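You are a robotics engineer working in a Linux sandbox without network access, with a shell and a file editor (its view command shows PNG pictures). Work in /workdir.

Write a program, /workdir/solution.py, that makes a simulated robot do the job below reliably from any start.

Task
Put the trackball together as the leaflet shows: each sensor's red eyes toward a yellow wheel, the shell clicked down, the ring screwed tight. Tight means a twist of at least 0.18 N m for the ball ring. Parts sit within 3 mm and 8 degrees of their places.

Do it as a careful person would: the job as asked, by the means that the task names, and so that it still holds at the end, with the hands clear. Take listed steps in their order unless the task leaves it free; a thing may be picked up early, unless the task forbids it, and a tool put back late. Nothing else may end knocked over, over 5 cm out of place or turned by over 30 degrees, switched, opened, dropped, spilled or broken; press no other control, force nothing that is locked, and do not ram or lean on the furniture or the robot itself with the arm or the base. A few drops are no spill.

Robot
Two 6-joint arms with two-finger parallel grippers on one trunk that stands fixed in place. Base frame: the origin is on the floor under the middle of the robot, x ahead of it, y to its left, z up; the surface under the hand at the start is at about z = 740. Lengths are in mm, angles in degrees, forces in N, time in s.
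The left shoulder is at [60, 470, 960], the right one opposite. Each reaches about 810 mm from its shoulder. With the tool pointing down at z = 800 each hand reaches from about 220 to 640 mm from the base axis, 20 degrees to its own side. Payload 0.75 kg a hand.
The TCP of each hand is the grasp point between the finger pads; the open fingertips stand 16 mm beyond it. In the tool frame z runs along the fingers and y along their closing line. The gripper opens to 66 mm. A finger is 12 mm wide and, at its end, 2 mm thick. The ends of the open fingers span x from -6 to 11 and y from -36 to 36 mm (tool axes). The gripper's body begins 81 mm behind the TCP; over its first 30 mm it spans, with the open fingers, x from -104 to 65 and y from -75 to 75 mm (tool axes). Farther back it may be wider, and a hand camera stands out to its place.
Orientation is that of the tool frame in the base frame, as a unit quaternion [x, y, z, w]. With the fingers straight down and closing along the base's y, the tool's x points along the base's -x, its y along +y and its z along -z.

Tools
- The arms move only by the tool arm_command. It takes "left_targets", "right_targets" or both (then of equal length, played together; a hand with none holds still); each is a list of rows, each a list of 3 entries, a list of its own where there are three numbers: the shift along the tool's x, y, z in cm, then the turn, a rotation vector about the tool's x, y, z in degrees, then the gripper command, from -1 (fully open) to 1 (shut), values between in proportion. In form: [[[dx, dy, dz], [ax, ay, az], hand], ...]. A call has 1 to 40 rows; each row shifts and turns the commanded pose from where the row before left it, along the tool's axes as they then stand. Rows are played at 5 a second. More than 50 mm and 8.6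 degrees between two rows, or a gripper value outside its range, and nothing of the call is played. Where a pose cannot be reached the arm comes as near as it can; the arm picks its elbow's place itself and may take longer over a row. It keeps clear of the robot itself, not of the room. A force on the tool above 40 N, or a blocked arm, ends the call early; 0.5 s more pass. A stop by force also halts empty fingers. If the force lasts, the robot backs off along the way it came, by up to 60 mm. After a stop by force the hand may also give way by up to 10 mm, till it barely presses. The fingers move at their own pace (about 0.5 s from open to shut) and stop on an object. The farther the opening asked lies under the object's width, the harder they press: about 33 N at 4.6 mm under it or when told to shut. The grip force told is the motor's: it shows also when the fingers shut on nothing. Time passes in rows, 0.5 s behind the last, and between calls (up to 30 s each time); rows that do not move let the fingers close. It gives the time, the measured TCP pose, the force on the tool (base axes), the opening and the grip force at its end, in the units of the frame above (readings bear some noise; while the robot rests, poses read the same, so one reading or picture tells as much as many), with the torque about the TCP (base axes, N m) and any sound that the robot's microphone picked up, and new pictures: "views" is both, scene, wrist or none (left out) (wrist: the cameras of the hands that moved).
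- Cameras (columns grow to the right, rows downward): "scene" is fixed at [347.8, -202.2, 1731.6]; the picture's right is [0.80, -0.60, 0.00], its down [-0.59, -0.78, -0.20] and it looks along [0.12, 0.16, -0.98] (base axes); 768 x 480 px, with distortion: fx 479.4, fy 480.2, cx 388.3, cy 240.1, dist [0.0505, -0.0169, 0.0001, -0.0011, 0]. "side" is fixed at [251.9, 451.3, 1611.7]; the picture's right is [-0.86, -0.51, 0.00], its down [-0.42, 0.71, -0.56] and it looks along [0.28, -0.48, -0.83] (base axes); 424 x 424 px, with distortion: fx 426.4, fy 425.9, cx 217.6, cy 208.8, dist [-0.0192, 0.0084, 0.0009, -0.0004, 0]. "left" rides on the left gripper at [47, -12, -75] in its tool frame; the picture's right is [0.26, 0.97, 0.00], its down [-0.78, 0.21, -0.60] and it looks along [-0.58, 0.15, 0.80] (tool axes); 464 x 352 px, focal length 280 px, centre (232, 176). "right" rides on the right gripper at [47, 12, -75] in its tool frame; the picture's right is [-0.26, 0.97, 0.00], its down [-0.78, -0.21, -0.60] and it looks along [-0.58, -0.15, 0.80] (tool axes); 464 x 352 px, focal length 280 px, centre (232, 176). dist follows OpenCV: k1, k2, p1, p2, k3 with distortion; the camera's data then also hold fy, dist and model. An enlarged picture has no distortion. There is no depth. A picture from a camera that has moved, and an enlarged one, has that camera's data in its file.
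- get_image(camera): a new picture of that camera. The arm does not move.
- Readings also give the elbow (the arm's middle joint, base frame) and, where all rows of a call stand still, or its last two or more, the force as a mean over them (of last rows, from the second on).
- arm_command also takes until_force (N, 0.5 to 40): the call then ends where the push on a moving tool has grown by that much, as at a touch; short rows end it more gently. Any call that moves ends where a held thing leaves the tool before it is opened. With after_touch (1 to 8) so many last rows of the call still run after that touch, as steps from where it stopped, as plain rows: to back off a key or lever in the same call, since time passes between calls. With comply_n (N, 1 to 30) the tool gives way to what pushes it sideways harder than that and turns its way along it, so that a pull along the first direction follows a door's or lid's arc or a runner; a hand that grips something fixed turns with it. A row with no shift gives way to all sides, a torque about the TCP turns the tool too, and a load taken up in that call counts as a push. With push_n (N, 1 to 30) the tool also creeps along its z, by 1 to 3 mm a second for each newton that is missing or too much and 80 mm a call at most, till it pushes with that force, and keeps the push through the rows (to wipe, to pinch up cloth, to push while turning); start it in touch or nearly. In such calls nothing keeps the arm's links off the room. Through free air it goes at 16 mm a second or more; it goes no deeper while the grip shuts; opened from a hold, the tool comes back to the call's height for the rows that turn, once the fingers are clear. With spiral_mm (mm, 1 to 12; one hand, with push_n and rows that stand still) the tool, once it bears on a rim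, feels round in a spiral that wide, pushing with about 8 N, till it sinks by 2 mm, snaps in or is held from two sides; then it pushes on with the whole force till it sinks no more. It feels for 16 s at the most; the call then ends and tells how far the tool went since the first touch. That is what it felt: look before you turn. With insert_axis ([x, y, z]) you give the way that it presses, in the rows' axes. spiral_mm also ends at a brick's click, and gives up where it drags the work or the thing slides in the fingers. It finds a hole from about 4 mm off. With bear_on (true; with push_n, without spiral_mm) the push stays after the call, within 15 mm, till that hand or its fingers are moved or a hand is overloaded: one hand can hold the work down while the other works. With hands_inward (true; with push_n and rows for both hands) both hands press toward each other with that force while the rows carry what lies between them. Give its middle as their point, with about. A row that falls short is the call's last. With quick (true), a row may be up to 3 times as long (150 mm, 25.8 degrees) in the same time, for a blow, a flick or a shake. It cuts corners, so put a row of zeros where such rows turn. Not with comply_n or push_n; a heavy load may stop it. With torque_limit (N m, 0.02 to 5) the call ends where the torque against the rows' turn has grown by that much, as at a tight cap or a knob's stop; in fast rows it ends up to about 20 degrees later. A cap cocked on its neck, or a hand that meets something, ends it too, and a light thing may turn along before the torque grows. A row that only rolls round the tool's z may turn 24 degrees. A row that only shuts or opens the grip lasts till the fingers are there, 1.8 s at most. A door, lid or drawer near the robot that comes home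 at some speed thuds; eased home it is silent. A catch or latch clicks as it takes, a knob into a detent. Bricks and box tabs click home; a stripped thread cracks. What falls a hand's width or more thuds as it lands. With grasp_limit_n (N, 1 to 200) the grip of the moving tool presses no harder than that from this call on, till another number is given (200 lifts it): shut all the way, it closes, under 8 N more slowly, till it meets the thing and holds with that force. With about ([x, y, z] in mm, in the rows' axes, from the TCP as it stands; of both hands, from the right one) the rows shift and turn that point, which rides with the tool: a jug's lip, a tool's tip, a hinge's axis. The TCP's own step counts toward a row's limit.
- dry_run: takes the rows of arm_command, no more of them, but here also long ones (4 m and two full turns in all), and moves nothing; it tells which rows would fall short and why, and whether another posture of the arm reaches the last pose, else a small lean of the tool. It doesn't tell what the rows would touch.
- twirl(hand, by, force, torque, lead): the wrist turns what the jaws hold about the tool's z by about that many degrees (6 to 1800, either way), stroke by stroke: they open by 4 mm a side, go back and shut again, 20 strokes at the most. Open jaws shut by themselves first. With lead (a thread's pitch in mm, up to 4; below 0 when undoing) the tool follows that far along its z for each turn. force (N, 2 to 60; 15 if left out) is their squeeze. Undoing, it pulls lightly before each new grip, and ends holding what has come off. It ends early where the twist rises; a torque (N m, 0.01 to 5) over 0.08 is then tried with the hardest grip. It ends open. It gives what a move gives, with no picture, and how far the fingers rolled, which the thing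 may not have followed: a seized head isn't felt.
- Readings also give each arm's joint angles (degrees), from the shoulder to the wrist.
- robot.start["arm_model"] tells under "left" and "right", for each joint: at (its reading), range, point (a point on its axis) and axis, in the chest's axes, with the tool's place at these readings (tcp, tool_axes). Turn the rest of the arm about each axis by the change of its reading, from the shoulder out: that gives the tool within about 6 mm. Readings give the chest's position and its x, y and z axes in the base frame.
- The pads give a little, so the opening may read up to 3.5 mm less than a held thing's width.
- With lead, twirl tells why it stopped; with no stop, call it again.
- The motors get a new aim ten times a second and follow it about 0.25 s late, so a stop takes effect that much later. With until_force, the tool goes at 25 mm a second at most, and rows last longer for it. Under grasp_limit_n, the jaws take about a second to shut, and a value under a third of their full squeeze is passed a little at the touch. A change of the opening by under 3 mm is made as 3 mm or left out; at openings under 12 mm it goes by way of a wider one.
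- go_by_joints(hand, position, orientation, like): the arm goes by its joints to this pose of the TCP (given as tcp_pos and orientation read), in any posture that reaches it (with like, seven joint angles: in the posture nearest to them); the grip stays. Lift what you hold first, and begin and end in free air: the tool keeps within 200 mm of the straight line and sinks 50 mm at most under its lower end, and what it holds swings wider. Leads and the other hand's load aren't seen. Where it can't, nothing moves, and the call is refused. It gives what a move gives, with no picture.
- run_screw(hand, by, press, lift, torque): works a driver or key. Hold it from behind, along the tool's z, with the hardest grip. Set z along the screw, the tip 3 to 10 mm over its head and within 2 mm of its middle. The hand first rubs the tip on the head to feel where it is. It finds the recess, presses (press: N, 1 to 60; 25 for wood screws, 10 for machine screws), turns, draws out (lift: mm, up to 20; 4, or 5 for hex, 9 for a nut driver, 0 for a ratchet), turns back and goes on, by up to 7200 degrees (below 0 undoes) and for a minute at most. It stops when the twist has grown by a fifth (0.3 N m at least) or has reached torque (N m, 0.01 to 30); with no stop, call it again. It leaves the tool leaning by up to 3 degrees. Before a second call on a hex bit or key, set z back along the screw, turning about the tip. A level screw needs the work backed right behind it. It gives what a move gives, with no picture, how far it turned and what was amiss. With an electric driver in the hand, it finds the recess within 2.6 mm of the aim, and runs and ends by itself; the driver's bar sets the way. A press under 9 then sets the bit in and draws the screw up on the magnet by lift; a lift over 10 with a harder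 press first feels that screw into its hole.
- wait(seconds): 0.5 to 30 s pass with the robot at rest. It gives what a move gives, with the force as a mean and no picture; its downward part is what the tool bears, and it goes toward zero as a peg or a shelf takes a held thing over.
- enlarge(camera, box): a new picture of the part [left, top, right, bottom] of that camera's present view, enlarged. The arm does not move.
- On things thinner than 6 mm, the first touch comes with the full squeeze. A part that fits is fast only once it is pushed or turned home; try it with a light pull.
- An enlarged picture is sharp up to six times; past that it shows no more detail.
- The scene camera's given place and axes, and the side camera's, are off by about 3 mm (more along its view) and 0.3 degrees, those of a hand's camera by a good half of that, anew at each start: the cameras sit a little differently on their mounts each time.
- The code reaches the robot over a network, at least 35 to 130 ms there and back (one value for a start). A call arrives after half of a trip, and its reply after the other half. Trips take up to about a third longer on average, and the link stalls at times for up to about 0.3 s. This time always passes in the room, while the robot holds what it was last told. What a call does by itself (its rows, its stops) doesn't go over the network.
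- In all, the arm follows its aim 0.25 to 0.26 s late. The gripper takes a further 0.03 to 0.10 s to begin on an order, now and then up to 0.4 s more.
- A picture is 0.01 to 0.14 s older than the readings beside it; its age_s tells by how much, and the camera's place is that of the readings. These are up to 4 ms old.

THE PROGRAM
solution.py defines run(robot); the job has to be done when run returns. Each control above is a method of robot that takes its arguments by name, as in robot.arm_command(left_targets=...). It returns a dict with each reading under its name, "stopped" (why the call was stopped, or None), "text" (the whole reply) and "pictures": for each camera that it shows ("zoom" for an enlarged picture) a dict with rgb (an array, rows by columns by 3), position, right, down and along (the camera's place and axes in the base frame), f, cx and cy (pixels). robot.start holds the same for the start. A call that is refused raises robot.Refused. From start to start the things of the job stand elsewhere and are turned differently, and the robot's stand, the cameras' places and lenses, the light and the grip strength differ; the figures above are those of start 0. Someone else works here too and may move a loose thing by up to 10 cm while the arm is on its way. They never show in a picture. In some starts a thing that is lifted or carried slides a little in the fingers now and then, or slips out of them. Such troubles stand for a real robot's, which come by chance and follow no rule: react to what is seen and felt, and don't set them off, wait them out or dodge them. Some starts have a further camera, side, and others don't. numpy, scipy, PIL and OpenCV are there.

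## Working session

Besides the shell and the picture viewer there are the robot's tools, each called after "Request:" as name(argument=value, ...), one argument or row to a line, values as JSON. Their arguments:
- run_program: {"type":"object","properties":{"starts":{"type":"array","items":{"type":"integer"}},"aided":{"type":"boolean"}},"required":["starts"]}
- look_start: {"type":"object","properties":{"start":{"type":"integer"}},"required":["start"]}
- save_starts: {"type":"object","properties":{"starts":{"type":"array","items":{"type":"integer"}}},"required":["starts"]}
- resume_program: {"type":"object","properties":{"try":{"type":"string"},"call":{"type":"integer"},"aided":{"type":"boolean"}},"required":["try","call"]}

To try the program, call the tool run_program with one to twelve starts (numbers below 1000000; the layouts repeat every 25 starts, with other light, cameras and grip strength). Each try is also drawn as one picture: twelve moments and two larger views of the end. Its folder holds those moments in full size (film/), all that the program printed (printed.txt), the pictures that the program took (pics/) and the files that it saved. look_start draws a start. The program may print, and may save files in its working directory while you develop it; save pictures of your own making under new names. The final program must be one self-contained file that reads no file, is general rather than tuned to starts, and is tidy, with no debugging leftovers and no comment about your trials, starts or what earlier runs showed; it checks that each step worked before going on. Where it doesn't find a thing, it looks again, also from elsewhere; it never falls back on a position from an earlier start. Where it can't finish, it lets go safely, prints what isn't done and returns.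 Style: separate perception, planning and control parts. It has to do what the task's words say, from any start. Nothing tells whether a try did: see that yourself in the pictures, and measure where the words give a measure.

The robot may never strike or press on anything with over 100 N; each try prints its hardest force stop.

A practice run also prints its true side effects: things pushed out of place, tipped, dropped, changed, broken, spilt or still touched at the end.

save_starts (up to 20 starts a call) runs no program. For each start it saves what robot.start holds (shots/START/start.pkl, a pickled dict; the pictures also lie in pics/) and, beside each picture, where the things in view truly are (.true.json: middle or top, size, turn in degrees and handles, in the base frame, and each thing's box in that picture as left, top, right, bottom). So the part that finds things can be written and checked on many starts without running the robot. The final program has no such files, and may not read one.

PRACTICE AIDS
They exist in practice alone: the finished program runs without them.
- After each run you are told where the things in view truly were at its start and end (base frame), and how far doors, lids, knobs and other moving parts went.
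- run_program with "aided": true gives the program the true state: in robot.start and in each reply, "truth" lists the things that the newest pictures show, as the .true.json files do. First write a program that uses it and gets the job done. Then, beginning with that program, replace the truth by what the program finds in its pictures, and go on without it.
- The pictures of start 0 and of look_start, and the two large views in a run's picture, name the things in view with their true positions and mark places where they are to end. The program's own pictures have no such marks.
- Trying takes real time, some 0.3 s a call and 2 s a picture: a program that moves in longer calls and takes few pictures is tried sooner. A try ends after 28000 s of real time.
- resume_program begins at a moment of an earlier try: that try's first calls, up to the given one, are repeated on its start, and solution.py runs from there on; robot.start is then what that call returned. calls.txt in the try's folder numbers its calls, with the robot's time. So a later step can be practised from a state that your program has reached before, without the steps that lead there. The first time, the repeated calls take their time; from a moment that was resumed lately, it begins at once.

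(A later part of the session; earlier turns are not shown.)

```bash
cd /workdir && cat src/50_grips.py
```

```text
# ----------------------------------------------------------------------------- planning: grips

class Handling:
    """How a kind of thing is gripped and seated. Grips and turns are lists of (cost, pose in the thing's frame).

    Turns leave the thing as good as it was; twists are turns that it makes by itself as the fingers close.
    The fingertips are clear of it at clear mm over their grip. It is let go at one of the drops, in mm over its
    seat, after being lined up entry mm higher.
    """

    def __init__(self, width, openings, grips, turns=None, twists=None, clear=12.0, entry=10.5, drops=(0.0,)):
        self.width, self.openings, self.grips = width, openings, sorted(grips, key=cost_of)
        self.turns = turns or [(0.0, np.eye(4))]
        self.twists = twists or self.turns
        self.clear, self.entry, self.drops = clear, entry, drops

    def holds(self, opening):
        return self.width - 4.0 < opening < self.width + 1.2


def cost_of(option):
    return option[0]


def either_way(*sizes):
    return [0] + [side * size for size in sizes for side in SIDES]


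def grips_at(point, depth, spins, pitches, cost=0.0, frame=np.eye(4)):
    """Grips from above with the fingertips so deep beyond a point, pitched about their closing line."""
    return [(cost + 0.7 * abs(pitch), frame @ pose(point, turn(Z * spin) @ turn(Y * pitch) @ DOWN) @ pose(Z * depth))
            for spin in spins for pitch in pitches]


def roller_grips(middle, shifts):
    costs = {(shift, depth): abs(shift) + 7 * (4 - depth) for shift in shifts for depth in (4.0, 2.5)}
    return [grip for (shift, depth), cost in costs.items()
            for grip in grips_at((middle + shift, 0, 0), depth, (0, 180), either_way(12, 24), cost)]


def sensor_grips():
    """Grips by the board's side edges; those from which the hand's camera sees it edge on cost more."""
    return [grip for pitch in either_way(8, 16, 24, 32)
            for grip in grips_at((0, 0, 5), 4.0, (0, 180), (pitch,), 20.0 * (pitch > 12))]


def endwise(length):
    grips = [grip for y in either_way(2.5) for grip in grips_at((0, y, 0), 2.5, (90, 270), (0,), 2 * abs(y))]
    return Handling(length, (length + 13, length + 8), grips, rolls(either_way(12, 24, 36)))


def rolls(angles, spins=(0,), cost=0.6):
    return [(cost * abs(roll), pose(rotation=turn(Z * spin) @ turn(X * roll))) for roll in angles for spin in spins]


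def leans(foot, rolls, pitches):
    """Leans about the foot of a board, out of which its slot rights it."""
    return [(6 * abs(roll) + 4 * abs(pitch), swivel(foot, (roll, pitch, 0))) for roll in rolls for pitch in pitches]


def free(frames):
    return [(0.0, frame) for frame in frames]


def handles(width, places, spins, depths):
    """Parts of the base, each given by a seat and a place along it, by which the base can be dragged."""
    pitches = either_way(10, 18, 24, 30, 36)
    grips = [grip for (seat, x), depth in itertools.product(places, depths)
             for grip in grips_at((x, 0, -depth), 0.0, spins, pitches, 3 * (depths[0] - depth), seat)]
    return Handling(width, (width + 13, width + 9), grips)


HANDLINGS = {
    ENCODER: Handling(12.0, (24, 20, 17), roller_grips(4.75, either_way(5)), rolls(either_way(10, 20, 30, 40))),
    IDLER: Handling(12.0, (24, 20, 17), roller_grips(0, (0,)), rolls(either_way(10, 20, 30, 40), (0, 180))),
    SENSOR: Handling(24.0, (36, 32), sensor_grips(), leans(-12 * Z, either_way(3), either_way(4, 8)),
                     rolls(either_way(5, 10), cost=3.0), clear=13.0, entry=11.5),
    SHELL: Handling(45.4, (58, 54), grips_at((0, NECK, 27.2), 0.0, range(0, 360, 30), (0,))
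                    + grips_at((0, NECK, 27.9), 0.0, range(0, 360, 30), either_way(8, 15)[1:]), clear=8.0, entry=8.0),
    BALL: Handling(38.1, (54, 47), grips_at((0, 0, 0), 4.0, (0,), (0,)),
                   free(turned(range(0, 360, 30), either_way(12, 24, 36))),
                   clear=14.0, entry=8.5, drops=(14.5, 17.5, 20.5)),
    RING: Handling(53.2, (66, 61), grips_at((0, 0, 3), 0.0, (0,), either_way(12, 24)), free(turned(range(0, 360, 20))),
                   clear=10.0, entry=6.0),
}
FORKS = [(IDLER_SEAT, -16.3), (IDLER_SEAT, 16.3)] + [(seat, 24.8) for seat in ENCODER_SEATS]
HANDLES = [handles(12.7, FORKS, (0, 180), (6, 3)),
           handles(7.65, FORKS, (90, 270), (6, 3)),
           handles(40.2, [(IDLER_SEAT, 0.0)], (90, 270), (6, 3)),
           handles(30.2, [(seat, -0.5) for seat in SENSOR_SEATS], (0, 180), (8.5,))]
BY_THE_WHEEL = Handling(20.0, (32, 27), grips_at((-21.2, 0, 0), 4.0, (0, 180), either_way(12, 24)),
                        rolls(either_way(10, 20, 30)), clear=16.0)
MAKESHIFTS = {ENCODER: [endwise(52.0), BY_THE_WHEEL], IDLER: [endwise(35.0)]}
RESTS_ON_THE_TABLE = (ENCODER, IDLER, SHELL, RING)
DETOUR = 70.0

Stance = collections.namedtuple("Stance", "cost hand opening")
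Pick = collections.namedtuple("Pick", "cost arm thing handling grip offset opening progress")


def above(hand, height):
    """The hand drawn back upward in the plane of its fingers."""
    return shifted(hand, unit(Z - hand[2, 1] * hand[:3, 1]) * height)


def best_stance(arm, options, handling, bodies, limit=np.inf):
    """The cheapest of the (cost, hand) options that is in reach and leaves room for the fingers, or None."""
    best = None
    strained = [(cost + 0.3 * angle(hand[:3, 2], -Z) + arm.chain.stretch(hand), hand) for cost, hand in options]
    for cost, hand in sorted(strained, key=cost_of):
        if cost >= limit:
            break
        cost += arm.chain.strain(hand, above(hand, 35))
        if cost >= limit or room(above(hand, 1.5), handling.width, bodies)[0] < -0.5:
            continue
        for rank, opening in enumerate(handling.openings):
            tips, body = np.min([room(above(hand, height), opening, bodies) for height in (1.5, 10)], 0)
            total = cost + 6 * rank + 4 * max(0, 3.5 - tips) ** 2 + max(0, 20 - body)
            if tips > -0.8 and body > 5 and total < limit:
                best, limit = Stance(total, hand, opening), total
    return best


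def plan_seating(arm, goal, grip, bodies, limit=np.inf, keenness=0.0):
    """How to stand the hand to let go of a part, held in this grip, at its goal; keenness is the cost of turning it."""
    handling, now = HANDLINGS[goal.shape], arm.hand
    hands = [(2 * cost + 15 * rank, shifted(goal.frame, Z * drop) @ spin @ grip)
             for cost, spin in handling.turns for rank, drop in enumerate(handling.drops)]
    options = [(cost + keenness * gap(now, hand)[1], hand) for cost, hand in hands]
    return best_stance(arm, options, handling, bodies, limit)


def plan_pick(arm, thing, handling, bodies, onward, dislike):
    """The cheapest way to take a thing, or None.

    onward(grip, limit) gives the cost of going on with a grip and how far, from 0 to 1, that gets the thing;
    dislike(hand) gives a further cost of the hand's pose.
    """
    best, limit = None, np.inf
    for cost, grip in handling.grips:
        hands = [(extra, thing.frame @ twist @ grip) for extra, twist in handling.twists]
        options = [(extra + dislike(hand), hand) for extra, hand in hands]
        stance = best_stance(arm, options, handling, bodies, limit - cost)
        if stance is not None:
            further, progress = onward(grip, limit - cost - stance.cost)
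            if cost + stance.cost + further < limit:
                limit = cost + stance.cost + further
                best = Pick(limit, arm, thing, handling, grip, inv(thing.frame) @ stance.hand, stance.opening, progress)
    return best


def plan_fetch(arm, part, bench, seat, dislike):
    """How to take a part for a seat, if need be by way of a free spot on the table; with no seat, only to put it by."""
    bodies = bench.bodies(part)
    detour = DETOUR if part.shape in RESTS_ON_THE_TABLE else np.inf

    def onward(grip, limit):
        stance = seat and plan_seating(arm, bench.part_in(seat), grip, bodies, min(limit, detour))
        return (stance.cost, 1) if stance else (detour, 0)

    picks = [plan_pick(arm, part, HANDLINGS[part.shape], bodies, onward, dislike)]
    if not (picks[0] and picks[0].cost < detour):
        picks += [plan_pick(arm, part, makeshift, bodies, lambda grip, limit: (detour + 10, 0), dislike)
                  for makeshift in MAKESHIFTS.get(part.shape, ())]
    return cheapest(picks)


def plan_stand(arm, bench):
    """The free stand, as near to the robot as may be, into which the arm best puts the sensor that it holds."""
    options = []
    for stand in bench.free_stands():
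        goal = bench.part_in(stand)
        stance = plan_seating(arm, goal, inv(arm.load.frame), bench.bodies())
        options += [(stance.cost + goal.place[0], stand)] if stance else []
    return min(options, key=cost_of)[1] if options else None


def plan_glimpse(arm, thing):
    """A grip that heeds no other thing, from over which the thing can be looked at."""
    return plan_pick(arm, thing, HANDLINGS[thing.shape], [], lambda grip, limit: (0.0, 0), lambda hand: 0.0)


def cheapest(plans):
    return min(filter(None, plans), key=cost_of, default=None)


def plan_neck_stance(arm, bench, height):
    """The hand, turned as it is now, with its last joint's axis on the neck's and the fingertips at that height."""
    axes = inv(bench.base.frame)[:3, :3] @ arm.hand[:3, :3]
    return bench.base.frame @ pose((0, NECK, height), turn_between(axes[:, 2], -Z) @ axes) @ pose(X * TIP[0, 3])
```

Request:
save_starts(
  starts=[324,325],
)

```text
shots/324: start.pkl, pics/000_scene.true.json, pics/000_right.true.json, pics/000_left.true.json, pics/000_side.true.json
shots/325: start.pkl, pics/000_scene.true.json, pics/000_right.true.json, pics/000_left.true.json, pics/000_side.true.json
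```

```bash
cd /workdir && cat src/70_job.py
```

```text
# ----------------------------------------------------------------------------- control: the job

MOST_STEPS, MOST_SETBACKS = 120, 25
TRIAL_OFFSETS = [(0, 0), (0, 0), (0.9, 0), (-0.9, 0), (0, 0.9), (0, -0.9)]
OUTLOOKS = [(400, 120), (400, 320), (250, 220)]
STROKE = 160.0
TWIST = 0.28
MOST_SETBACKS = 12  #dev


def attempt(step, *arguments):
    """Run a step; returns whether it went without a setback."""
    try:
        step(*arguments)
    except Setback as setback:
        print(f"Setback: {setback}.")
        log(f"Setback: {setback}.")  #dev
        return False
    return True


class Job:
    """Does whatever the state of the bench calls for next, and looks afresh after every setback."""

    def __init__(self, robot):
        self.robot, self.bench = robot, Bench()
        self.arms = [Arm(robot, side, self.bench.catch) for side in ("left", "right")]
        self.working = self.arms[0]
        self.bound_for = None
        self.failed_grips = []

    def run(self):
        setbacks, sure = 0, False
        for _ in range(MOST_STEPS):
            sure = (sure or attempt(self.regroup)) and attempt(self.advance)
            setbacks += not sure
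            if not self.bench.undone or setbacks >= MOST_SETBACKS:
                break

    def advance(self):
        bench = self.bench
        seat = bench.empty[0] if bench.empty else None
        loaded = next((arm for arm in self.arms if arm.load), None)
        covering_shells = [shell for shell in bench.loose(SHELL) if bench.covers_base(shell)]
        if loaded and (self.bound_for is None or self.bound_for is not seat):
            self.put_by(loaded)
        elif covering_shells:
            self.fetch(covering_shells, None)
        elif not bench.shell.filled and np.linalg.norm((bench.neck - WORK_SPOT)[:2]) > 45:
            self.drag_base()
        elif loaded:
            self.seat_load(loaded, seat)
        elif bench.shell.filled and not bench.catch.holds:
            self.click_shell()
        elif seat is None:
            self.tighten()
        elif seat.doubtful:
            self.check_seat(seat)
        elif seat is bench.shell and not bench.inspected:
            self.inspect()
        elif bench.loose(seat.shape):
            self.fetch(bench.loose(seat.shape), seat)
        else:
            self.search_base(seat)

    # --- getting clear and looking

    def regroup(self):
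        """Get both arms out of the way and see where everything is."""
        for arm in self.arms:
            if not arm.calibrated and not arm.load and arm.hand[2, 3] > TRANSIT:
                arm.calibrated = calibrate_mount(arm)
            self.withdraw(arm)
            arm.doubt_errors()
        if self.bound_for is self.bench.shell:
            self.bound_for = None
        self.survey()

    def withdraw(self, arm):
        if arm.load and not arm.handling.holds(arm.opening):
            arm.load = None
        if not arm.load and arm.asked == 0:
            arm.let_go(min(arm.opening + 10, FULL_OPENING))
        arm.go_home()

    def engage(self, arm):
        """Make room for this arm to work."""
        if arm is not self.working:
            self.working.park()
            self.working = arm

    @property
    def held(self):
        return [arm.load for arm in self.arms if arm.load]

    def survey(self):
        """Find the things with the fixed cameras, and the base with the hands' if these don't show it."""
        bench, sightings = self.bench, []
        for camera, most_trust in (("scene", np.inf), ("side", 0.85)):
            wanted = bench.lacking(sightings, self.held) if sightings else KINDS
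            if wanted and camera in self.robot.start["pictures"]:
                views = table_views(self.robot, camera, View(self.robot.start["pictures"][camera]))
                found = things_on(Map(views))
                sightings += [(min(trust, most_trust), thing) for trust, thing in found if thing.shape in wanted]
                log('survey', camera, ' '.join('%s(%.0f %.0f %.0f;%.0f)%.1f' % (name_of(t.shape)[:8], *t.place, heading(t.frame[:3, 0]), c) for c, t in sightings))  #dev
        bench.renew(sightings, self.held)
        if bench.base is None:
            self.search_table(BASE)

    def search_table(self, shape):
        """Seek a thing from several places high over the table with the hands' cameras."""
        for arm in [arm for arm in self.arms if not arm.load]:
            self.engage(arm)
            for x, y in OUTLOOKS:
                arm.asked = FULL_OPENING
                arm.travel(pose((x, arm.sign * y, TABLE + 250), DOWN))
                whole = View(self.robot.start["pictures"][arm.side], arm.hand @ arm.mount)
                chart = Map(table_views(self.robot, arm.side, whole), own_fingers(arm))
                sightings = [(trust, thing) for trust, thing in things_on(chart) if thing.shape is shape]
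                log('survey', arm.side, ' '.join('%s(%.0f %.0f %.0f;%.0f)%.1f' % (name_of(t.shape)[:8], *t.place, heading(t.frame[:3, 0]), c) for c, t in sightings))  #dev
                if any(trust >= 1 for trust, _ in sightings):
                    self.bench.renew(sightings, self.held)
                    return
        self.bench.missed = []
        raise Setback(f"no {KINDS[shape].name} is to be seen")

    def in_sight(self, arm, *without):
        """All that may hide something from the hand's camera."""
        return own_fingers(arm) + ([arm.carried.body] if arm.load else []) + self.bench.bodies(*without)

    def see_base(self, arm):
        """Find the base, or the shell on it, with the hand's camera, and learn the arm's errors by it."""
        bench, seen = self.bench, None
        shape, offset = (SHELL, SHELL_SEAT) if bench.shell.filled else (BASE, np.eye(4))
        mark, others = Thing(shape, bench.base.frame @ offset), self.in_sight(arm, bench.base, bench.shell)
        if arm.oriented:
            seen = locate(view_of(arm, mark, 6), shape, rough_guesses(mark), others, 12)
        if seen is None:
            guesses = [level(mark.frame) @ lie for lie in turned(either_way(4, 8, 12, 16))]
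            seen = locate(view_of(arm, mark, 25), shape, guesses, others, 30, swing=not arm.oriented)
        if seen is None:
            raise Setback("the base is not where it was")
        known = level(seen if arm.oriented else mark.frame)
        known[2, 3] = TABLE + offset[2, 3]
        doubt = (99, 99, 0.6, 0.25, 0.25, 99) if arm.oriented else (4, 4, 0.6, 0.25, 0.25, 0.6)
        bench.base.frame, arm.oriented = arm.learn_errors(seen, known, doubt) @ inv(offset), True
        log('   base', fmt(bench.base.frame), arm.zero_error)  #dev

    def see_holder(self, arm, part):
        """Learn the arm's errors by the holder that the part lies on or near, if any."""
        for holder in [thing for shape in HOLDERS for thing in self.bench.loose(shape)]:
            if holder.shape.clearance(apply(inv(holder.frame), [part.place]))[0] < 40:
                view, others = view_of(arm, holder, 10), self.in_sight(arm, holder)
                seen = locate(view, holder.shape, [holder.frame], others, 16, swing=True, least_count=200)
                if seen is not None:
                    known = flat(*holder.place[:2], TABLE, heading(holder.frame[:3, 0]))
                    holder.frame = arm.learn_errors(seen, known, (2, 2, 0.8, 0.4, 0.4, 1.0))

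    def see_part(self, arm, part, first):
        if first and part.shape is not SHELL:
            self.see_holder(arm, part)
        guesses, radius = (rough_guesses(part), 18) if first else ([part.frame], 6)
        seen = locate(view_of(arm, part, radius + 4), part.shape, guesses, self.in_sight(arm, part), radius)
        if seen is None or self.bench.is_fitted(part.shape, seen):
            self.bench.missed.append(part)
            raise Setback(f"the {KINDS[part.shape].name} is not where it was")
        part.frame = self.rested(arm, part.shape, seen)

    def rested(self, arm, shape, seen):
        """Mend a pose that lies too low by the arm's errors and by the distance, which bare steel shows poorly."""
        if self.bench.sunk(shape, seen) > 1.0:
            known = shifted(seen, Z * self.bench.sunk(shape, seen))
            seen = arm.learn_errors(seen, known, (99, 99, 4.0 if shape is IDLER else 1.5, 99, 99, 99))
            sight = (seen - arm.hand @ arm.mount)[:3, 3]
            log('   rested', self.bench.sunk(shape, seen), fmt(known))  #dev
            seen = shifted(seen, sight * self.bench.sunk(shape, seen) / sight[2])
        return seen

    def see_load(self, arm):
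        """Find how the load sits in the fingers; if it isn't seen, it is taken to sit as before."""
        shape, others = arm.load.shape, own_fingers(arm) + self.bench.bodies()
        searches = [((0,), 5), (either_way(10, 20, 30), 12)]
        if shape is SENSOR:
            searches = [(range(-30, 31, 2), 5), (range(-60, 61, 3), 12)]
        for swivels, radius in searches:
            guesses = [arm.hand @ swivel(-6 * Z, Y * degrees) @ arm.load.frame for degrees in sorted(swivels, key=abs)]
            seen = locate(view_of(arm, arm.carried, radius + 3), shape, guesses, others, radius)
            if seen is not None:
                arm.load.frame = inv(arm.hand) @ seen
                return

    def gave_way(self, arm):
        """Whether the load has slid or swivelled in the fingers since it was last seen."""
        before = arm.load.frame
        self.see_load(arm)
        distance, twist = gap(before, arm.load.frame)
        log('   gave way', distance, twist)  #dev
        return distance > 4.5 or twist > 15

    def see_seat(self, arm, seat):
        """Where the part that belongs in a seat is, if it is seen in or near it."""
        part, others = self.bench.part_in(seat), self.in_sight(arm, seat)
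        view = view_of(arm, part, 10)
        seen = locate(view, seat.shape, [part.frame], others, 4, least_score=0.6)
        if seen is None or not self.bench.is_seated(seat, seen):
            seen = locate(view, seat.shape, rough_guesses(part), others, 12)
        return seen

    def look_over_base(self, arm, hand=None):
        self.engage(arm)
        arm.asked = arm.asked if arm.load else FULL_OPENING
        arm.travel(pose(self.bench.neck + (-10, 0, 75), DOWN) if hand is None else hand)
        self.see_base(arm)

    def check_seat(self, seat):
        """Look at a seat from where its part shows best."""
        arm, part = self.working, self.bench.part_in(seat)
        glimpse = plan_glimpse(arm, part)
        self.look_over_base(arm, glimpse and shifted(part.frame @ glimpse.offset, 35 * Z))
        self.bench.account_for(seat, self.see_seat(arm, seat))

    def search_base(self, seat):
        """Seek a part that is nowhere on the table in its seat, then anywhere on the base, then on the table again."""
        bench, arm = self.bench, self.working
        self.check_seat(seat)
        for spin in (0, 70, -70):
            if seat.filled or bench.loose(seat.shape):
                return
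            self.look_over_base(arm, pose(bench.neck + 90 * Z, turn(Z * spin) @ DOWN))
            seen = find_on(view_of(arm, bench.base, 15), seat.shape, bench.base, self.in_sight(arm))
            if seen is not None:
                bench.account_for(seat, seen)
                return
        self.search_table(seat.shape)

    def inspect(self):
        """Check, before the shell hides them, that all inner parts are still in their seats."""
        bench, arm = self.bench, self.working
        self.look_over_base(arm)
        for seat in bench.inner:
            seen = self.see_seat(arm, seat)
            seat.filled = seen is not None and bench.is_seated(seat, seen)
            seat.doubtful = not seat.filled
        bench.inspected = True

    # --- taking and putting

    def take(self, pick, look, replan):
        """Approach a thing, looking at it on the way, and close the fingers on it; returns the grip that was used."""
        arm, thing = pick.arm, pick.thing
        self.engage(arm)
        hand, arm.asked = thing.frame @ pick.offset, pick.opening
        arm.travel(above(hand, max(40, TABLE + 60 - hand[2, 3])))
        look(True)
        now = arm.hand
        pick = replan(lambda hand: self.dislike(hand) + 0.15 * gap(now, hand)[1])
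        if pick is None:
            self.failed_grips.append(hand)
            raise Setback(f"there is no room to take the {KINDS[thing.shape].name}")
        log('pick', name_of(thing.shape), arm.side, fmt(thing.frame), 'cost %.0f' % pick.cost, 'w', pick.handling.width, pick.opening, 'prog', pick.progress, 'tilt %.0f' % angle((thing.frame @ pick.offset)[:3, 2], -Z))  #dev
        arm.asked = pick.opening
        arm.travel(above(thing.frame @ pick.offset, pick.handling.clear + 8))
        look(False)
        hand = thing.frame @ pick.offset
        if arm.enclose(hand, pick.handling.clear, 1.0 if thing.shape is SENSOR else 3.5):
            log('   at', rel(hand, arm.hand))  #dev
            arm.grip(0)
        log('   width', arm.opening)  #dev
        if arm.asked > 0 or not pick.handling.holds(arm.opening):
            self.failed_grips.append(hand)
            raise Setback(f"the grip on the {KINDS[thing.shape].name} failed")
        return pick

    def dislike(self, hand):
        gaps = [gap(hand, failed) for failed in self.failed_grips]
        return sum(40.0 for distance, twist in gaps if distance < 12 and twist < 15)

    def drag_base(self):
        """Slide the base to where both arms reach all of it from straight above."""
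        bench, lane = self.bench, plan_lane(self.bench)
        free_arms = [arm for arm in self.arms if not arm.load]
        if in_the_way(bench, lane) and len(free_arms) == 2:
            self.fetch(in_the_way(bench, lane), None)
            return
        pick = cheapest(plan_drag(arm, bench, lane, self.dislike) for arm in free_arms)
        if pick is None:
            raise Setback("the base is out of reach")
        arm = pick.arm
        pick = self.take(pick, lambda first: self.see_base(arm), lambda dislike: plan_drag(arm, bench, lane, dislike))
        start = arm.hand
        arm.haul([shifted(start, shift) for shift in lane[:int(pick.progress * (len(lane) - 1)) + 1]], 5.0)
        bench.base.frame = shifted(bench.base.frame, (arm.hand - start)[:3, 3] * [1, 1, 0])
        arm.let_go(pick.opening)
        arm.back_off(35, 4.0)
        self.see_base(arm)

    def fetch(self, parts, seat):
        """Pick up the handiest of these parts, for a seat or (with no seat) to put it aside."""
        bench = self.bench
        pick = cheapest(plan_fetch(arm, part, bench, seat, self.dislike) for arm in self.arms for part in parts)
        pick = pick or cheapest(plan_glimpse(arm, part) for arm in self.arms for part in parts)
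        if pick is None:
            raise Setback(f"the {KINDS[parts[0].shape].name} is out of reach")
        arm, part = pick.arm, pick.thing
        if seat is bench.shell:
            self.sight_for_shell(arm, pick.grip)
        elif not arm.oriented and not bench.covers_base(part):
            self.look_over_base(arm)
        pick = self.take(pick, lambda first: self.see_part(arm, part, first),
                         lambda dislike: plan_fetch(arm, part, bench, seat, dislike))
        bench.things.remove(part)
        arm.load, arm.handling = Thing(part.shape, inv(pick.grip)), pick.handling
        self.bound_for = seat if pick.progress else None
        self.draw_out(arm)
        self.see_load(arm)

    def draw_out(self, arm):
        """Lift the load straight up. If it takes its holder along, the arm is weighed down, and both are set back."""
        start = arm.hand
        lifted = arm.reachable(shifted(start, 32 * Z))
        for tries in range(3):
            arm.follow(arm.line(arm.hand, lifted, 3.5))
            log('   lifted', (arm.hand - lifted)[:3, 3], arm.force)  #dev
            burden = lifted[2, 3] - arm.hand[2, 3] - arm.force[2]
            if burden < (10 if arm.load.shape is SENSOR else 17) + 0.5 * tries:
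                return
            arm.follow(arm.line(arm.hand, shifted(start, 8 * Z), 3.5))
            if arm.sink(start) < 3.0:
                break
        name, arm.load = KINDS[arm.load.shape].name, None
        raise Setback(f"the {name} does not come free")

    def sight_for_shell(self, arm, grip):
        """See the base from where the hand will put the shell on it; the shell will hide it then."""
        self.engage(arm)
        for height in (50, 20):
            arm.travel(shifted(self.bench.part_in(self.bench.shell).frame @ grip, Z * height))
            self.see_base(arm)

    def stance_at(self, arm, seat, keenness):
        bench = self.bench
        stance = plan_seating(arm, bench.part_in(seat), inv(arm.load.frame), bench.bodies(), keenness=keenness)
        if stance is None:
            self.bound_for = None
            raise Setback(f"the {KINDS[seat.shape].name} cannot be seated as it is held")
        return stance

    def see_bearer(self, arm, seat):
        if seat.holder:
            self.see_holder(arm, self.bench.part_in(seat))
        elif seat is not self.bench.shell:
            self.see_base(arm)

    def insert(self, arm, seat):
        """Lower the load into a seat, trying a little to each side if it is held up; returns the opening to let go."""
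        handling = HANDLINGS[seat.shape]
        self.engage(arm)
        arm.travel(shifted(self.stance_at(arm, seat, 0.02).hand, Z * 36))
        self.see_bearer(arm, seat)
        for offset in TRIAL_OFFSETS:
            arm.travel(shifted(self.stance_at(arm, seat, 0.3).hand, Z * (handling.entry + 5)))
            self.see_bearer(arm, seat)
            self.see_load(arm)
            stance = self.stance_at(arm, seat, 0.3)
            hand = shifted(stance.hand, self.bench.part_in(seat).frame[:3, :2] @ offset)
            log('   stance %.0f' % stance.cost, rel(self.bench.part_in(seat).frame, stance.hand @ arm.load.frame))  #dev
            arm.settle(shifted(hand, Z * handling.entry), 0.5)
            if self.goes_in(arm, hand):
                return stance.opening
        self.bench.inspected = False
        raise Setback(f"the {KINDS[seat.shape].name} does not go into its seat")

    def goes_in(self, arm, hand):
        """Whether the load can be lowered until the hand is there; a sensor that sticks halfway gets a second push."""
        shape = arm.load.shape
        bottom = shifted(hand, -Z * (0 if any(HANDLINGS[shape].drops) else 3))
        arm.sink(bottom)
        if shape is SENSOR and 2.5 < arm.hand[2, 3] - hand[2, 3] < 5.4:
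            log('   second push', arm.hand[2, 3] - hand[2, 3])  #dev
            arm.sink(bottom)
        log('   down', rel(hand @ arm.load.frame, arm.carried.frame))  #dev
        return arm.hand[2, 3] - hand[2, 3] < 3.2 and not (shape is SENSOR and self.gave_way(arm))

    def seat_load(self, arm, seat):
        bench = self.bench
        log('seat', name_of(seat.shape), arm.side)  #dev
        bench.inspected = bench.inspected and seat not in bench.inner
        bench.catch.holds = bench.catch.holds and bench.shell.filled
        opening = self.insert(arm, seat)
        if seat is bench.shell:
            self.press_shell(arm)
        seat.doubtful = not seat.filled
        arm.let_go(opening)
        arm.back_off(25, 3.0)
        self.see_base(arm)
        if seat.doubtful:
            seen = self.see_seat(arm, seat)
            if seen is None:
                raise Setback(f"the {KINDS[seat.shape].name} is not seen in its seat")
            bench.account_for(seat, seen)

    def press_shell(self, arm):
        """Press harder and harder until the shell is heard to snap in."""
        bench, hand = self.bench, arm.hand
        try:
            for force in range(6, 23, 2):
                if not bench.catch.holds:
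                    arm.lean(hand, -force * Z, 2)
                    log('      press', force, rel(hand, arm.hand), arm.force)  #dev
        finally:
            if bench.catch.holds:
                bench.shell.filled, arm.load = True, None
        if not bench.catch.holds:
            bench.inspected = False
            arm.relax()
            raise Setback("the shell does not snap in")

    def click_shell(self):
        """Press a shell that has popped down anew, with the open fingertips on both sides of its neck."""
        arm = self.arm_over_neck()
        hand = plan_neck_stance(arm, self.bench, SHELL_TOP)
        arm.settle(shifted(hand, 12 * Z), 0.8)
        arm.sink(shifted(hand, -3 * Z))
        self.press_shell(arm)
        arm.relax()
        arm.back_off(25, 4.0)

    def put_by(self, arm):
        """Put the load where it can be taken anew: a sensor into a free stand, anything else on the table."""
        stand = arm.load.shape is SENSOR and plan_stand(arm, self.bench)
        if not stand:
            self.lay_down(arm)
            return
        log('stand', fmt(self.bench.part_in(stand).frame))  #dev
        opening = self.insert(arm, stand)
        self.bench.things.append(self.bench.part_in(stand))
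        arm.let_go(opening)
        arm.back_off(25, 3.0)

    def lay_down(self, arm):
        """Put the load on a free spot of the table."""
        self.engage(arm)
        stance = plan_laying_down(arm, self.bench)
        if stance is None:
            raise Setback("there is no room to put a part down")
        log('lay down', name_of(arm.load.shape), fmt(stance.hand))  #dev
        arm.travel(shifted(stance.hand, Z * 14))
        arm.sink(shifted(stance.hand, -Z * 12))
        laid = arm.carried
        self.bench.things.append(Thing(laid.shape, shifted(laid.frame, Z * self.bench.sunk(*laid.body))))
        arm.let_go(stance.opening)
        arm.back_off(25, 4.0)

    # --- screwing the ring

    def arm_over_neck(self):
        """Bring the arm that reaches it best over the neck, and return it."""
        over_neck = pose(self.bench.neck + 42 * Z, DOWN)
        arm = min(self.arms, key=lambda arm: np.linalg.norm(arm.chain.wrist(over_neck)) - 60 * (arm is self.working))
        self.look_over_base(arm)
        return arm

    def tighten(self):
        """Turn the ring, stroke by stroke, until the wrist feels the twist that is asked for with some to spare."""
        bench, arm = self.bench, self.arm_over_neck()
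        height = self.ring_height(arm)
        for _ in range(5):
            arm.roll(-STROKE - 6 - arm.rolled, 24)
            idle = arm.idle_twist()
            grip = plan_neck_stance(arm, bench, height + 4)
            arm.settle(shifted(grip, 8 * Z), 0.8)
            if arm.sink(grip) < 3.0:
                arm.grip(0)
            log('stroke', _, 'idle %.2f' % idle, 'height %.1f' % height, 'width', arm.opening)  #dev
            if not HANDLINGS[RING].holds(arm.opening):
                raise Setback("the grip on the ring failed")
            tight = self.screw(arm, idle + TWIST)
            arm.let_go(FULL_OPENING)
            arm.glide(shifted(arm.hand, 22 * Z), 4.0)
            if not bench.catch.holds:
                raise Setback("the shell has popped")
            self.see_base(arm)
            height = self.ring_height(arm)
            if tight and height < RING_SEAT[2, 3] - RING_TRAVEL + 1.3:
                bench.tight = True
                return
        raise Setback("the ring does not get tight")

    def ring_height(self, arm):
        """How high the ring sits on the neck."""
        bench, seen = self.bench, self.see_seat(arm, self.bench.ring)
        if seen is None or not bench.is_seated(bench.ring, seen):
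            bench.ring.filled, bench.ring.doubtful = False, True
            raise Setback("the ring is not on the neck")
        return (inv(bench.base.frame) @ seen)[2, 3]

    def screw(self, arm, twist):
        """One stroke, in steps that get shorter as the twist rises; returns whether it was reached."""
        arm.lean(arm.hand, -4 * Z)
        step = 1.5
        while arm.rolled < STROKE - 10 and arm.twist < twist and self.bench.catch.holds:
            step = np.clip((twist - arm.twist) / 0.02, 2, min(2 * step, 14))
            arm.roll(step, 7)
            log('      roll %.1f j6 %.1f twist %.2f' % (step, arm.rolled, arm.twist), arm.force)  #dev
        return arm.twist >= twist

    # --- the end

    def leave(self):
        """Put down whatever is held and get both hands clear."""
        for arm in sorted(self.arms, key=lambda arm: arm is not self.working):
            attempt(self.withdraw, arm)
            for put in (self.put_by, self.lay_down):
                if arm.load:
                    attempt(put, arm)
            attempt(arm.park)

    def report(self):
        undone = self.bench.undone
        print("Not done: " + "; ".join(undone) + "." if undone else "The trackball is assembled.")


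def run(robot):
    job = Job(robot)
    try:
        job.run()
    finally:
        job.leave()
        job.report()
```

```bash
cd /workdir && cat src/38_bench.py src/40_chain.py src/45_room.py src/34_survey.py
```

```text
# ----------------------------------------------------------------------------- perception: what is known of the bench

class Seat:
    """A part's place in the base or, if one is given, in a holder."""

    def __init__(self, shape, frame, holder=None):
        self.shape, self.frame, self.holder = shape, frame, holder
        self.filled = self.doubtful = False

    def holds(self, frame):
        """Whether a part with this pose in the base's frame sits in the seat."""
        miss = inv(self.frame) @ frame
        lean = angle(miss[:3, 2], Z)
        if self.shape is RING:
            return np.linalg.norm(miss[:2, 3]) < 1.6 and -RING_TRAVEL - 1.5 < miss[2, 3] < 1.8 and lean < 4
        way_round = np.sign(miss[0, 0]) if self.shape is IDLER else 1
        askew = 0.0 if self.shape is BALL else angle(miss[:3, 0] * way_round, X)
        return np.linalg.norm(miss[:3, 3]) < 2.7 and askew < 6 and (self.shape is not SENSOR or lean < 6)


class Catch:
    """Follows, by the snaps and pops that are heard, whether the shell is clicked down."""

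    def __init__(self):
        self.holds = False

    def hear(self, text):
        heard = "".join(line for line in text.splitlines() if line.startswith("heard"))
        if "snap" in heard or "pop" in heard:
            self.holds = heard.rfind("snap") > heard.rfind("pop")


class Bench:
    """The base with its seats in the leaflet's order, the other things, and those that a close look has missed."""

    def __init__(self):
        self.base, self.things, self.missed = None, [], []
        self.catch, self.inspected, self.tight = Catch(), False, False
        self.inner = [Seat(ENCODER, frame) for frame in ENCODER_SEATS] + [Seat(IDLER, IDLER_SEAT)]
        self.inner += [Seat(SENSOR, frame) for frame in SENSOR_SEATS]
        self.shell, self.ball, self.ring = Seat(SHELL, SHELL_SEAT), Seat(BALL, BALL_SEAT), Seat(RING, RING_SEAT)
        self.seats = self.inner + [self.shell, self.ball, self.ring]

    @property
    def empty(self):
        return [seat for seat in self.seats if not seat.filled]

    @property
    def undone(self):
        """What is left of the job, in words."""
        words = [f"the {KINDS[seat.shape].name} is not fitted" for seat in self.empty]
        words += [] if self.catch.holds else ["the shell is not clicked down"]
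        return words + ([] if self.tight else ["the ring is not tight"])

    @property
    def neck(self):
        return apply(self.base.frame, (0, NECK, 0))

    def part_in(self, seat):
        return Thing(seat.shape, (seat.holder or self.base).frame @ seat.frame)

    def free_stands(self):
        """The places in the roller holder where a sensor could stand, either way round."""
        stands = [Seat(SENSOR, frame @ spin, holder)
                  for holder in self.loose(ROLLER_HOLDER) for frame in SENSOR_STANDS for spin in turned((0, 180))]
        return [stand for stand in stands if not any(is_same(self.part_in(stand), thing) for thing in self.things)]

    def loose(self, shape):
        return [thing for thing in self.things if thing.shape is shape]

    def bodies(self, *without):
        """All that stands on the table, less the given things and the parts in the given seats."""
        things = [thing for thing in (*self.things, self.base) if thing not in without]
        return [thing.body for thing in things + [self.part_in(s) for s in self.seats if s.filled and s not in without]]

    def is_seated(self, seat, frame):
        return seat.holds(inv(self.base.frame) @ frame)

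    def is_fitted(self, shape, frame):
        """Whether a part that is seen at this pose is one of those in their seats."""
        return any(seat.filled and seat.shape is shape and gap(self.part_in(seat).frame, frame)[0] < 8
                   for seat in self.seats)

    def account_for(self, seat, frame):
        """Note a part that is seen at this pose (None: not at all) as being in the seat, or else as loose."""
        seat.filled, seat.doubtful = frame is not None and self.is_seated(seat, frame), False
        if frame is not None and not seat.filled:
            self.things.append(Thing(seat.shape, frame))

    def sunk(self, shape, frame):
        """How far a part with this pose would reach into the table or a holder's plate."""
        corners = apply(frame, shape.corners)
        floor = np.minimum(support(self.things, corners, 3.0), support(self.things, [frame[:3, 3]], 3.0))
        return max(0.0, (floor - corners[:, 2]).max())

    def covers_base(self, thing):
        return self.base is not None and np.linalg.norm((thing.place - self.base.place)[:2]) < 70

    @property
    def mark(self):
        """The shape by which the base is known from above."""
        return SHELL if self.shell.filled else BASE

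    def spare(self, shape, held):
        """How many things of a kind should be in sight on the table."""
        used = [seat.shape for seat in self.seats if seat.filled] + [thing.shape for thing in held]
        used += [BASE] * self.shell.filled
        return 1 if shape is self.mark else KINDS[shape].count - used.count(shape)

    def lacking(self, sightings, held):
        """The kinds of parts of which too few have been seen for sure."""
        sure = [thing.shape for trust, thing in sightings if trust >= 1]
        sure += [BASE for trust, thing in sightings if trust >= 1 and thing.shape is SHELL and self.covers_base(thing)]
        return {shape for shape in KINDS if shape not in FIXTURES and sure.count(shape) < self.spare(shape, held)}

    def renew(self, sightings, held):
        """Take over the sure sightings, and as many of the others and of the things known before as are lacking."""
        known = self.things + ([self.part_in(self.shell) if self.shell.filled else self.base] if self.base else [])
        rated = [(trust * 0.3 ** sum(is_same(thing, missed) for missed in self.missed), thing)
                 for trust, thing in sightings + [(0.9, thing) for thing in known]]
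        found = []
        for trust, thing in sorted(rated, key=lambda sighting: -sighting[0]):
            alike = [other for other in found if other.shape is thing.shape]
            most = KINDS[thing.shape].count if trust >= 1 else self.spare(thing.shape, held)
            if trust >= LEAST_TRUST and len(alike) < most and not any(is_same(thing, other) for other in alike):
                found.append(thing)
        mark = next((thing for thing in found if thing.shape is self.mark), None)
        if mark is not None:
            self.base = Thing(BASE, flat(*mark.place[:2], TABLE, heading(mark.frame[:3, 0])))
        self.things = [thing for thing in found if thing is not mark]
# ----------------------------------------------------------------------------- planning: the arm's kinematics

JOINTS = [0, 1, 3, 4, 5, 6]
WRIST_REACH = 592.0


class Chain:
    """Kinematics of one arm up to the point between its fingertips, with joint angles in degrees."""

    def __init__(self, model, chest):
        self.rest = np.array(model["at"], float)[JOINTS]
        self.limits = np.array(model["range"], float)[JOINTS]
        self.points = apply(chest, np.array(model["point"], float)[JOINTS])
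        self.axes = unit(np.array(model["axis"], float)[JOINTS]) @ chest[:3, :3].T
        self.tool = chest @ pose(model["tcp"], Rotation.from_matrix(np.array(model["tool_axes"]).T).as_matrix()) @ TIP
        self.roll_sign = np.sign(self.axes[5] @ self.tool[:3, 2])

    def links(self, joints):
        """The tool's pose, and each joint's point and axis."""
        rotation, shift, points, axes = np.eye(3), np.zeros(3), [], []
        for point, axis, change in zip(self.points, self.axes, joints - self.rest):
            points.append(rotation @ point + shift)
            axes.append(rotation @ axis)
            rotation = rotation @ turn(axis * change)
            shift = points[-1] - rotation @ point
        return pose(shift, rotation) @ self.tool, np.array(points), np.array(axes)

    def forward(self, joints):
        return self.links(joints)[0]

    def jacobian(self, joints):
        """The tool's pose, and its shift (mm) and turn (degrees) per degree of each joint."""
        tool, points, axes = self.links(joints)
        return tool, np.r_[np.radians(np.cross(axes, tool[:3, 3] - points)).T, axes.T]

    def inverse(self, target, joints):
        """Joint angles near the given ones that reach the target, or None."""
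        joints = np.array(joints, float)
        for _ in range(25):
            tool, jacobian = self.jacobian(joints)
            error = np.r_[target[:3, 3] - tool[:3, 3], turn_of(target[:3, :3] @ tool[:3, :3].T)]
            if np.abs(error).max() < 0.002:
                return joints
            step = np.linalg.solve(jacobian.T @ jacobian + 1e-5 * np.eye(6), jacobian.T @ error)
            joints += step / max(1.0, np.abs(step).max() / 25)
        return None

    def wrist(self, target):
        """Where the wrist is, from the shoulder, with the hand at the target."""
        return apply(target, apply(inv(self.tool), self.points[4])) - self.points[1]

    def stretch(self, target):
        """A cost of coming near the end of the arm's reach."""
        length = np.linalg.norm(self.wrist(target))
        return max(0.0, length - (WRIST_REACH - 22)) if length < WRIST_REACH else np.inf

    def strain(self, *targets):
        """A cost of the last joint nearing its limit at the targets; infinite if it must unwind or one is too far."""
        postures = [self.reach(target) for target in targets]
        if any(joints is None for joints in postures):
            return np.inf
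        rolls = np.array(postures)[:, 5]
        return 0.8 * max(0.0, np.abs(rolls).max() - 144) if np.abs(rolls).max() < 164 and np.ptp(rolls) < 90 else np.inf

    def reach(self, target):
        """Joint angles, elbow up and well within the limits, that reach the target, or None."""
        wrist = self.wrist(target)
        if np.linalg.norm(wrist) > WRIST_REACH:
            return None
        seed = np.array([-heading(wrist), 35.0, 75.0, 0.0, 60.0, 0.0])
        rest = self.forward(seed)[:3, :3].T @ target[:3, :3]
        seed[5] = self.roll_sign * heading(rest[:2, 0] + [rest[1, 1], -rest[0, 1]])
        joints = self.inverse(target, seed)
        if joints is None:
            return None
        joints[5] = wrap(joints[5])
        roomy = (joints > self.limits[:, 0] + 7).all() and (joints < self.limits[:, 1] - 7).all()
        return joints if roomy and joints[4] > 12 and abs(joints[3]) < 85 else None

    def leaning(self, target):
        """The target, leaned away from the shoulder no more than it takes to reach it, or None."""
        across = unit(np.cross(target[:3, 3] - self.points[1], Z))
        for lean in range(0, 61, 3):
            hand = pose(target[:3, 3], turn(across * lean) @ target[:3, :3])
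            if self.reach(hand) is not None:
                return hand
        return None
# ----------------------------------------------------------------------------- planning: room for the hand

def finger_points():
    """Points over one finger whose gripping face lies at y = 0."""
    rings = []
    for height in np.r_[0:24:2.0, 24:81:7.0]:
        xs, ys = (-5 - 0.37 * height, 5 + 0.2 * height), (0.09 * height, 2 + 0.445 * height)
        ring = grid(xs, ys, -height, 2.5 if height < 24 else 8.0)
        rings.append(ring[np.isin(ring[:, 0], xs) | np.isin(ring[:, 1], ys)])
    return np.concatenate(rings)


FINGER_POINTS = finger_points()
BODY_POINTS = np.r_[grid((-107, 63), (-75, 75), -99, 15.0), grid((-107, 63), (-75, 75), -129, 15.0),
                    grid((25, 85), (-45, 45), -82, 15.0)]


def room(hand, opening, bodies, reach=25.0):
    """How far the fingers, and how far the gripper's body, keep from the table, the robot's deck and the bodies."""
    side, bodies = FINGER_POINTS + Y * opening / 2, [*bodies, (DECK, np.eye(4))]
    return [distance(apply(hand, points), bodies, reach) for points in (np.r_[side, side * [1, -1, 1]], BODY_POINTS)]


def distance(points, bodies, reach=25.0):
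    least = min(reach, points[:, 2].min() - TABLE)
    for shape, frame in bodies:
        local = apply(inv(frame), points)
        local = local[((local > shape.corners.min(0) - least) & (local < shape.corners.max(0) + least)).all(1)]
        if len(local):
            least = min(least, shape.clearance(local).min())
        if least < 0:
            break
    return least
# ----------------------------------------------------------------------------- perception: the table from above

TABLE_XS, TABLE_YS = (176, 720), (-520, 540)


def table_views(robot, camera, whole, detail=1.4):
    """Enlarged parts of a camera's whole view that cover the table with about so many pixels to the millimetre."""
    points = grid(TABLE_XS, TABLE_YS, TABLE, 20.0)
    points = points[whole.inside(whole.project(points))]
    pixels, size = whole.project(points), whole.size * min(1.0, whole.scale(np.median(points, 0)) / detail)
    views = []
    for top in covering(pixels[:, 1], size[1], whole.size[1]):
        band = pixels[(pixels[:, 1] >= top) & (pixels[:, 1] <= top + size[1])]
        for left in covering(band[:, 0], size[0], whole.size[0]):
            box = np.r_[left, top, left + size[0], top + size[1]].round().astype(int).tolist()
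            picture = robot.enlarge(camera=camera, box=box)["pictures"]["zoom"]
            views.append(View(picture, whole.frame))
    return views


def covering(values, length, limit):
    """Where the fewest overlapping stretches of that length begin that cover the values."""
    low, high = values.min(), max(values.max() - length, values.min())
    return np.clip(np.linspace(low, high, int(np.ceil((high - low) / (0.95 * length))) + 1), 0, limit - length)


class Map:
    """The table from straight above, a pixel to the millimetre; tones are log colours relative to the bare table."""

    HEIGHT = TABLE + 12

    def __init__(self, views, in_the_way=()):
        self.views = views
        xs, ys = np.meshgrid(np.arange(*TABLE_XS), np.arange(*TABLE_YS), indexing="ij")
        points = np.stack([xs, ys, np.full(xs.shape, self.HEIGHT)], -1)
        log, depth = np.zeros(points.shape, np.float32), np.zeros(xs.shape)
        for view in views:
            pixels = view.project(points)
            inside = np.minimum(pixels + 1, view.size - pixels).min(-1)
            tile = np.log(sample(view.rgb, pixels).astype(np.float32) + DARK_LEVEL)
            shared = (inside > 1) & (depth > 1)
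            if shared.sum() > 200:
                tile += np.median(log[shared] - tile[shared], 0)
            log[inside > depth] = tile[inside > depth]
            depth = np.maximum(depth, inside)
        hidden = first_hits(views[0], views[0].project(points).reshape(-1, 2), in_the_way)[1].reshape(depth.shape) >= 0
        self.seen = (depth > 0) & ~hidden
        self.tones = (log - self.bare_table(log)) * self.seen[..., None]
        self.cues = colour_cues(self.tones) | edge_cues(self.tones, self.seen)

    def cue(self, name, height, blur):
        """A cue where it belongs if it lies at that height over the table."""
        if name == "edge":
            return self.cue("edge cos", height, blur) + 1j * self.cue("edge sin", height, blur)
        x, y, z = self.views[0].frame[:3, 3] - (TABLE_XS[0], TABLE_YS[0], 0)
        scale = (z - TABLE - height) / (z - self.HEIGHT)
        warp = np.array([[scale, 0, y * (1 - scale)], [0, scale, x * (1 - scale)]])
        return cv2.GaussianBlur(cv2.warpAffine(self.cues[name], warp, self.seen.shape[::-1]), (0, 0), blur)

    def view_of(self, point):
        return max(self.views, key=lambda view: np.minimum(view.project(point), view.size - view.project(point)).min())

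    def erase(self, thing, values):
        """Set cues to these values where a thing has been found."""
        eye, corners = self.views[0].frame[:3, 3], apply(thing.frame, thing.shape.corners)
        points = eye + (corners - eye) * (eye[2] - self.HEIGHT) / np.maximum(eye[2] - corners[:, 2:], 20)
        outline = cv2.convexHull((points[:, 1::-1] - (TABLE_YS[0], TABLE_XS[0])).round().astype(np.int32))
        for name, value in values.items():
            cv2.fillConvexPoly(self.cues[name], outline, value)
            cv2.polylines(self.cues[name], [outline], True, value, 15 if thing.shape is LEAFLET else 4)

    def bare_table(self, log):
        """The table's log colour, filled in smoothly under the things on it."""
        small, seen = log[::8, ::8], self.seen[::8, ::8]
        table = np.median(small[seen], 0) * np.ones_like(small)
        for blur, band in ((20, 0.3), (12, 0.2), (7, 0.14), (5, 0.1), (4, 0.1)):
            miss = small - table
            tint = np.linalg.norm(miss - miss.mean(-1, keepdims=True), axis=-1)
            weight = (seen * np.exp(-(miss.mean(-1) / band) ** 2 - (tint / 0.035) ** 2))[..., None].astype(np.float32)
            density = cv2.GaussianBlur(weight, (0, 0), blur)[..., None] + 0.03
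            table = table + cv2.GaussianBlur(weight * miss, (0, 0), blur) / density
        return cv2.resize(table, log.shape[1::-1])
```

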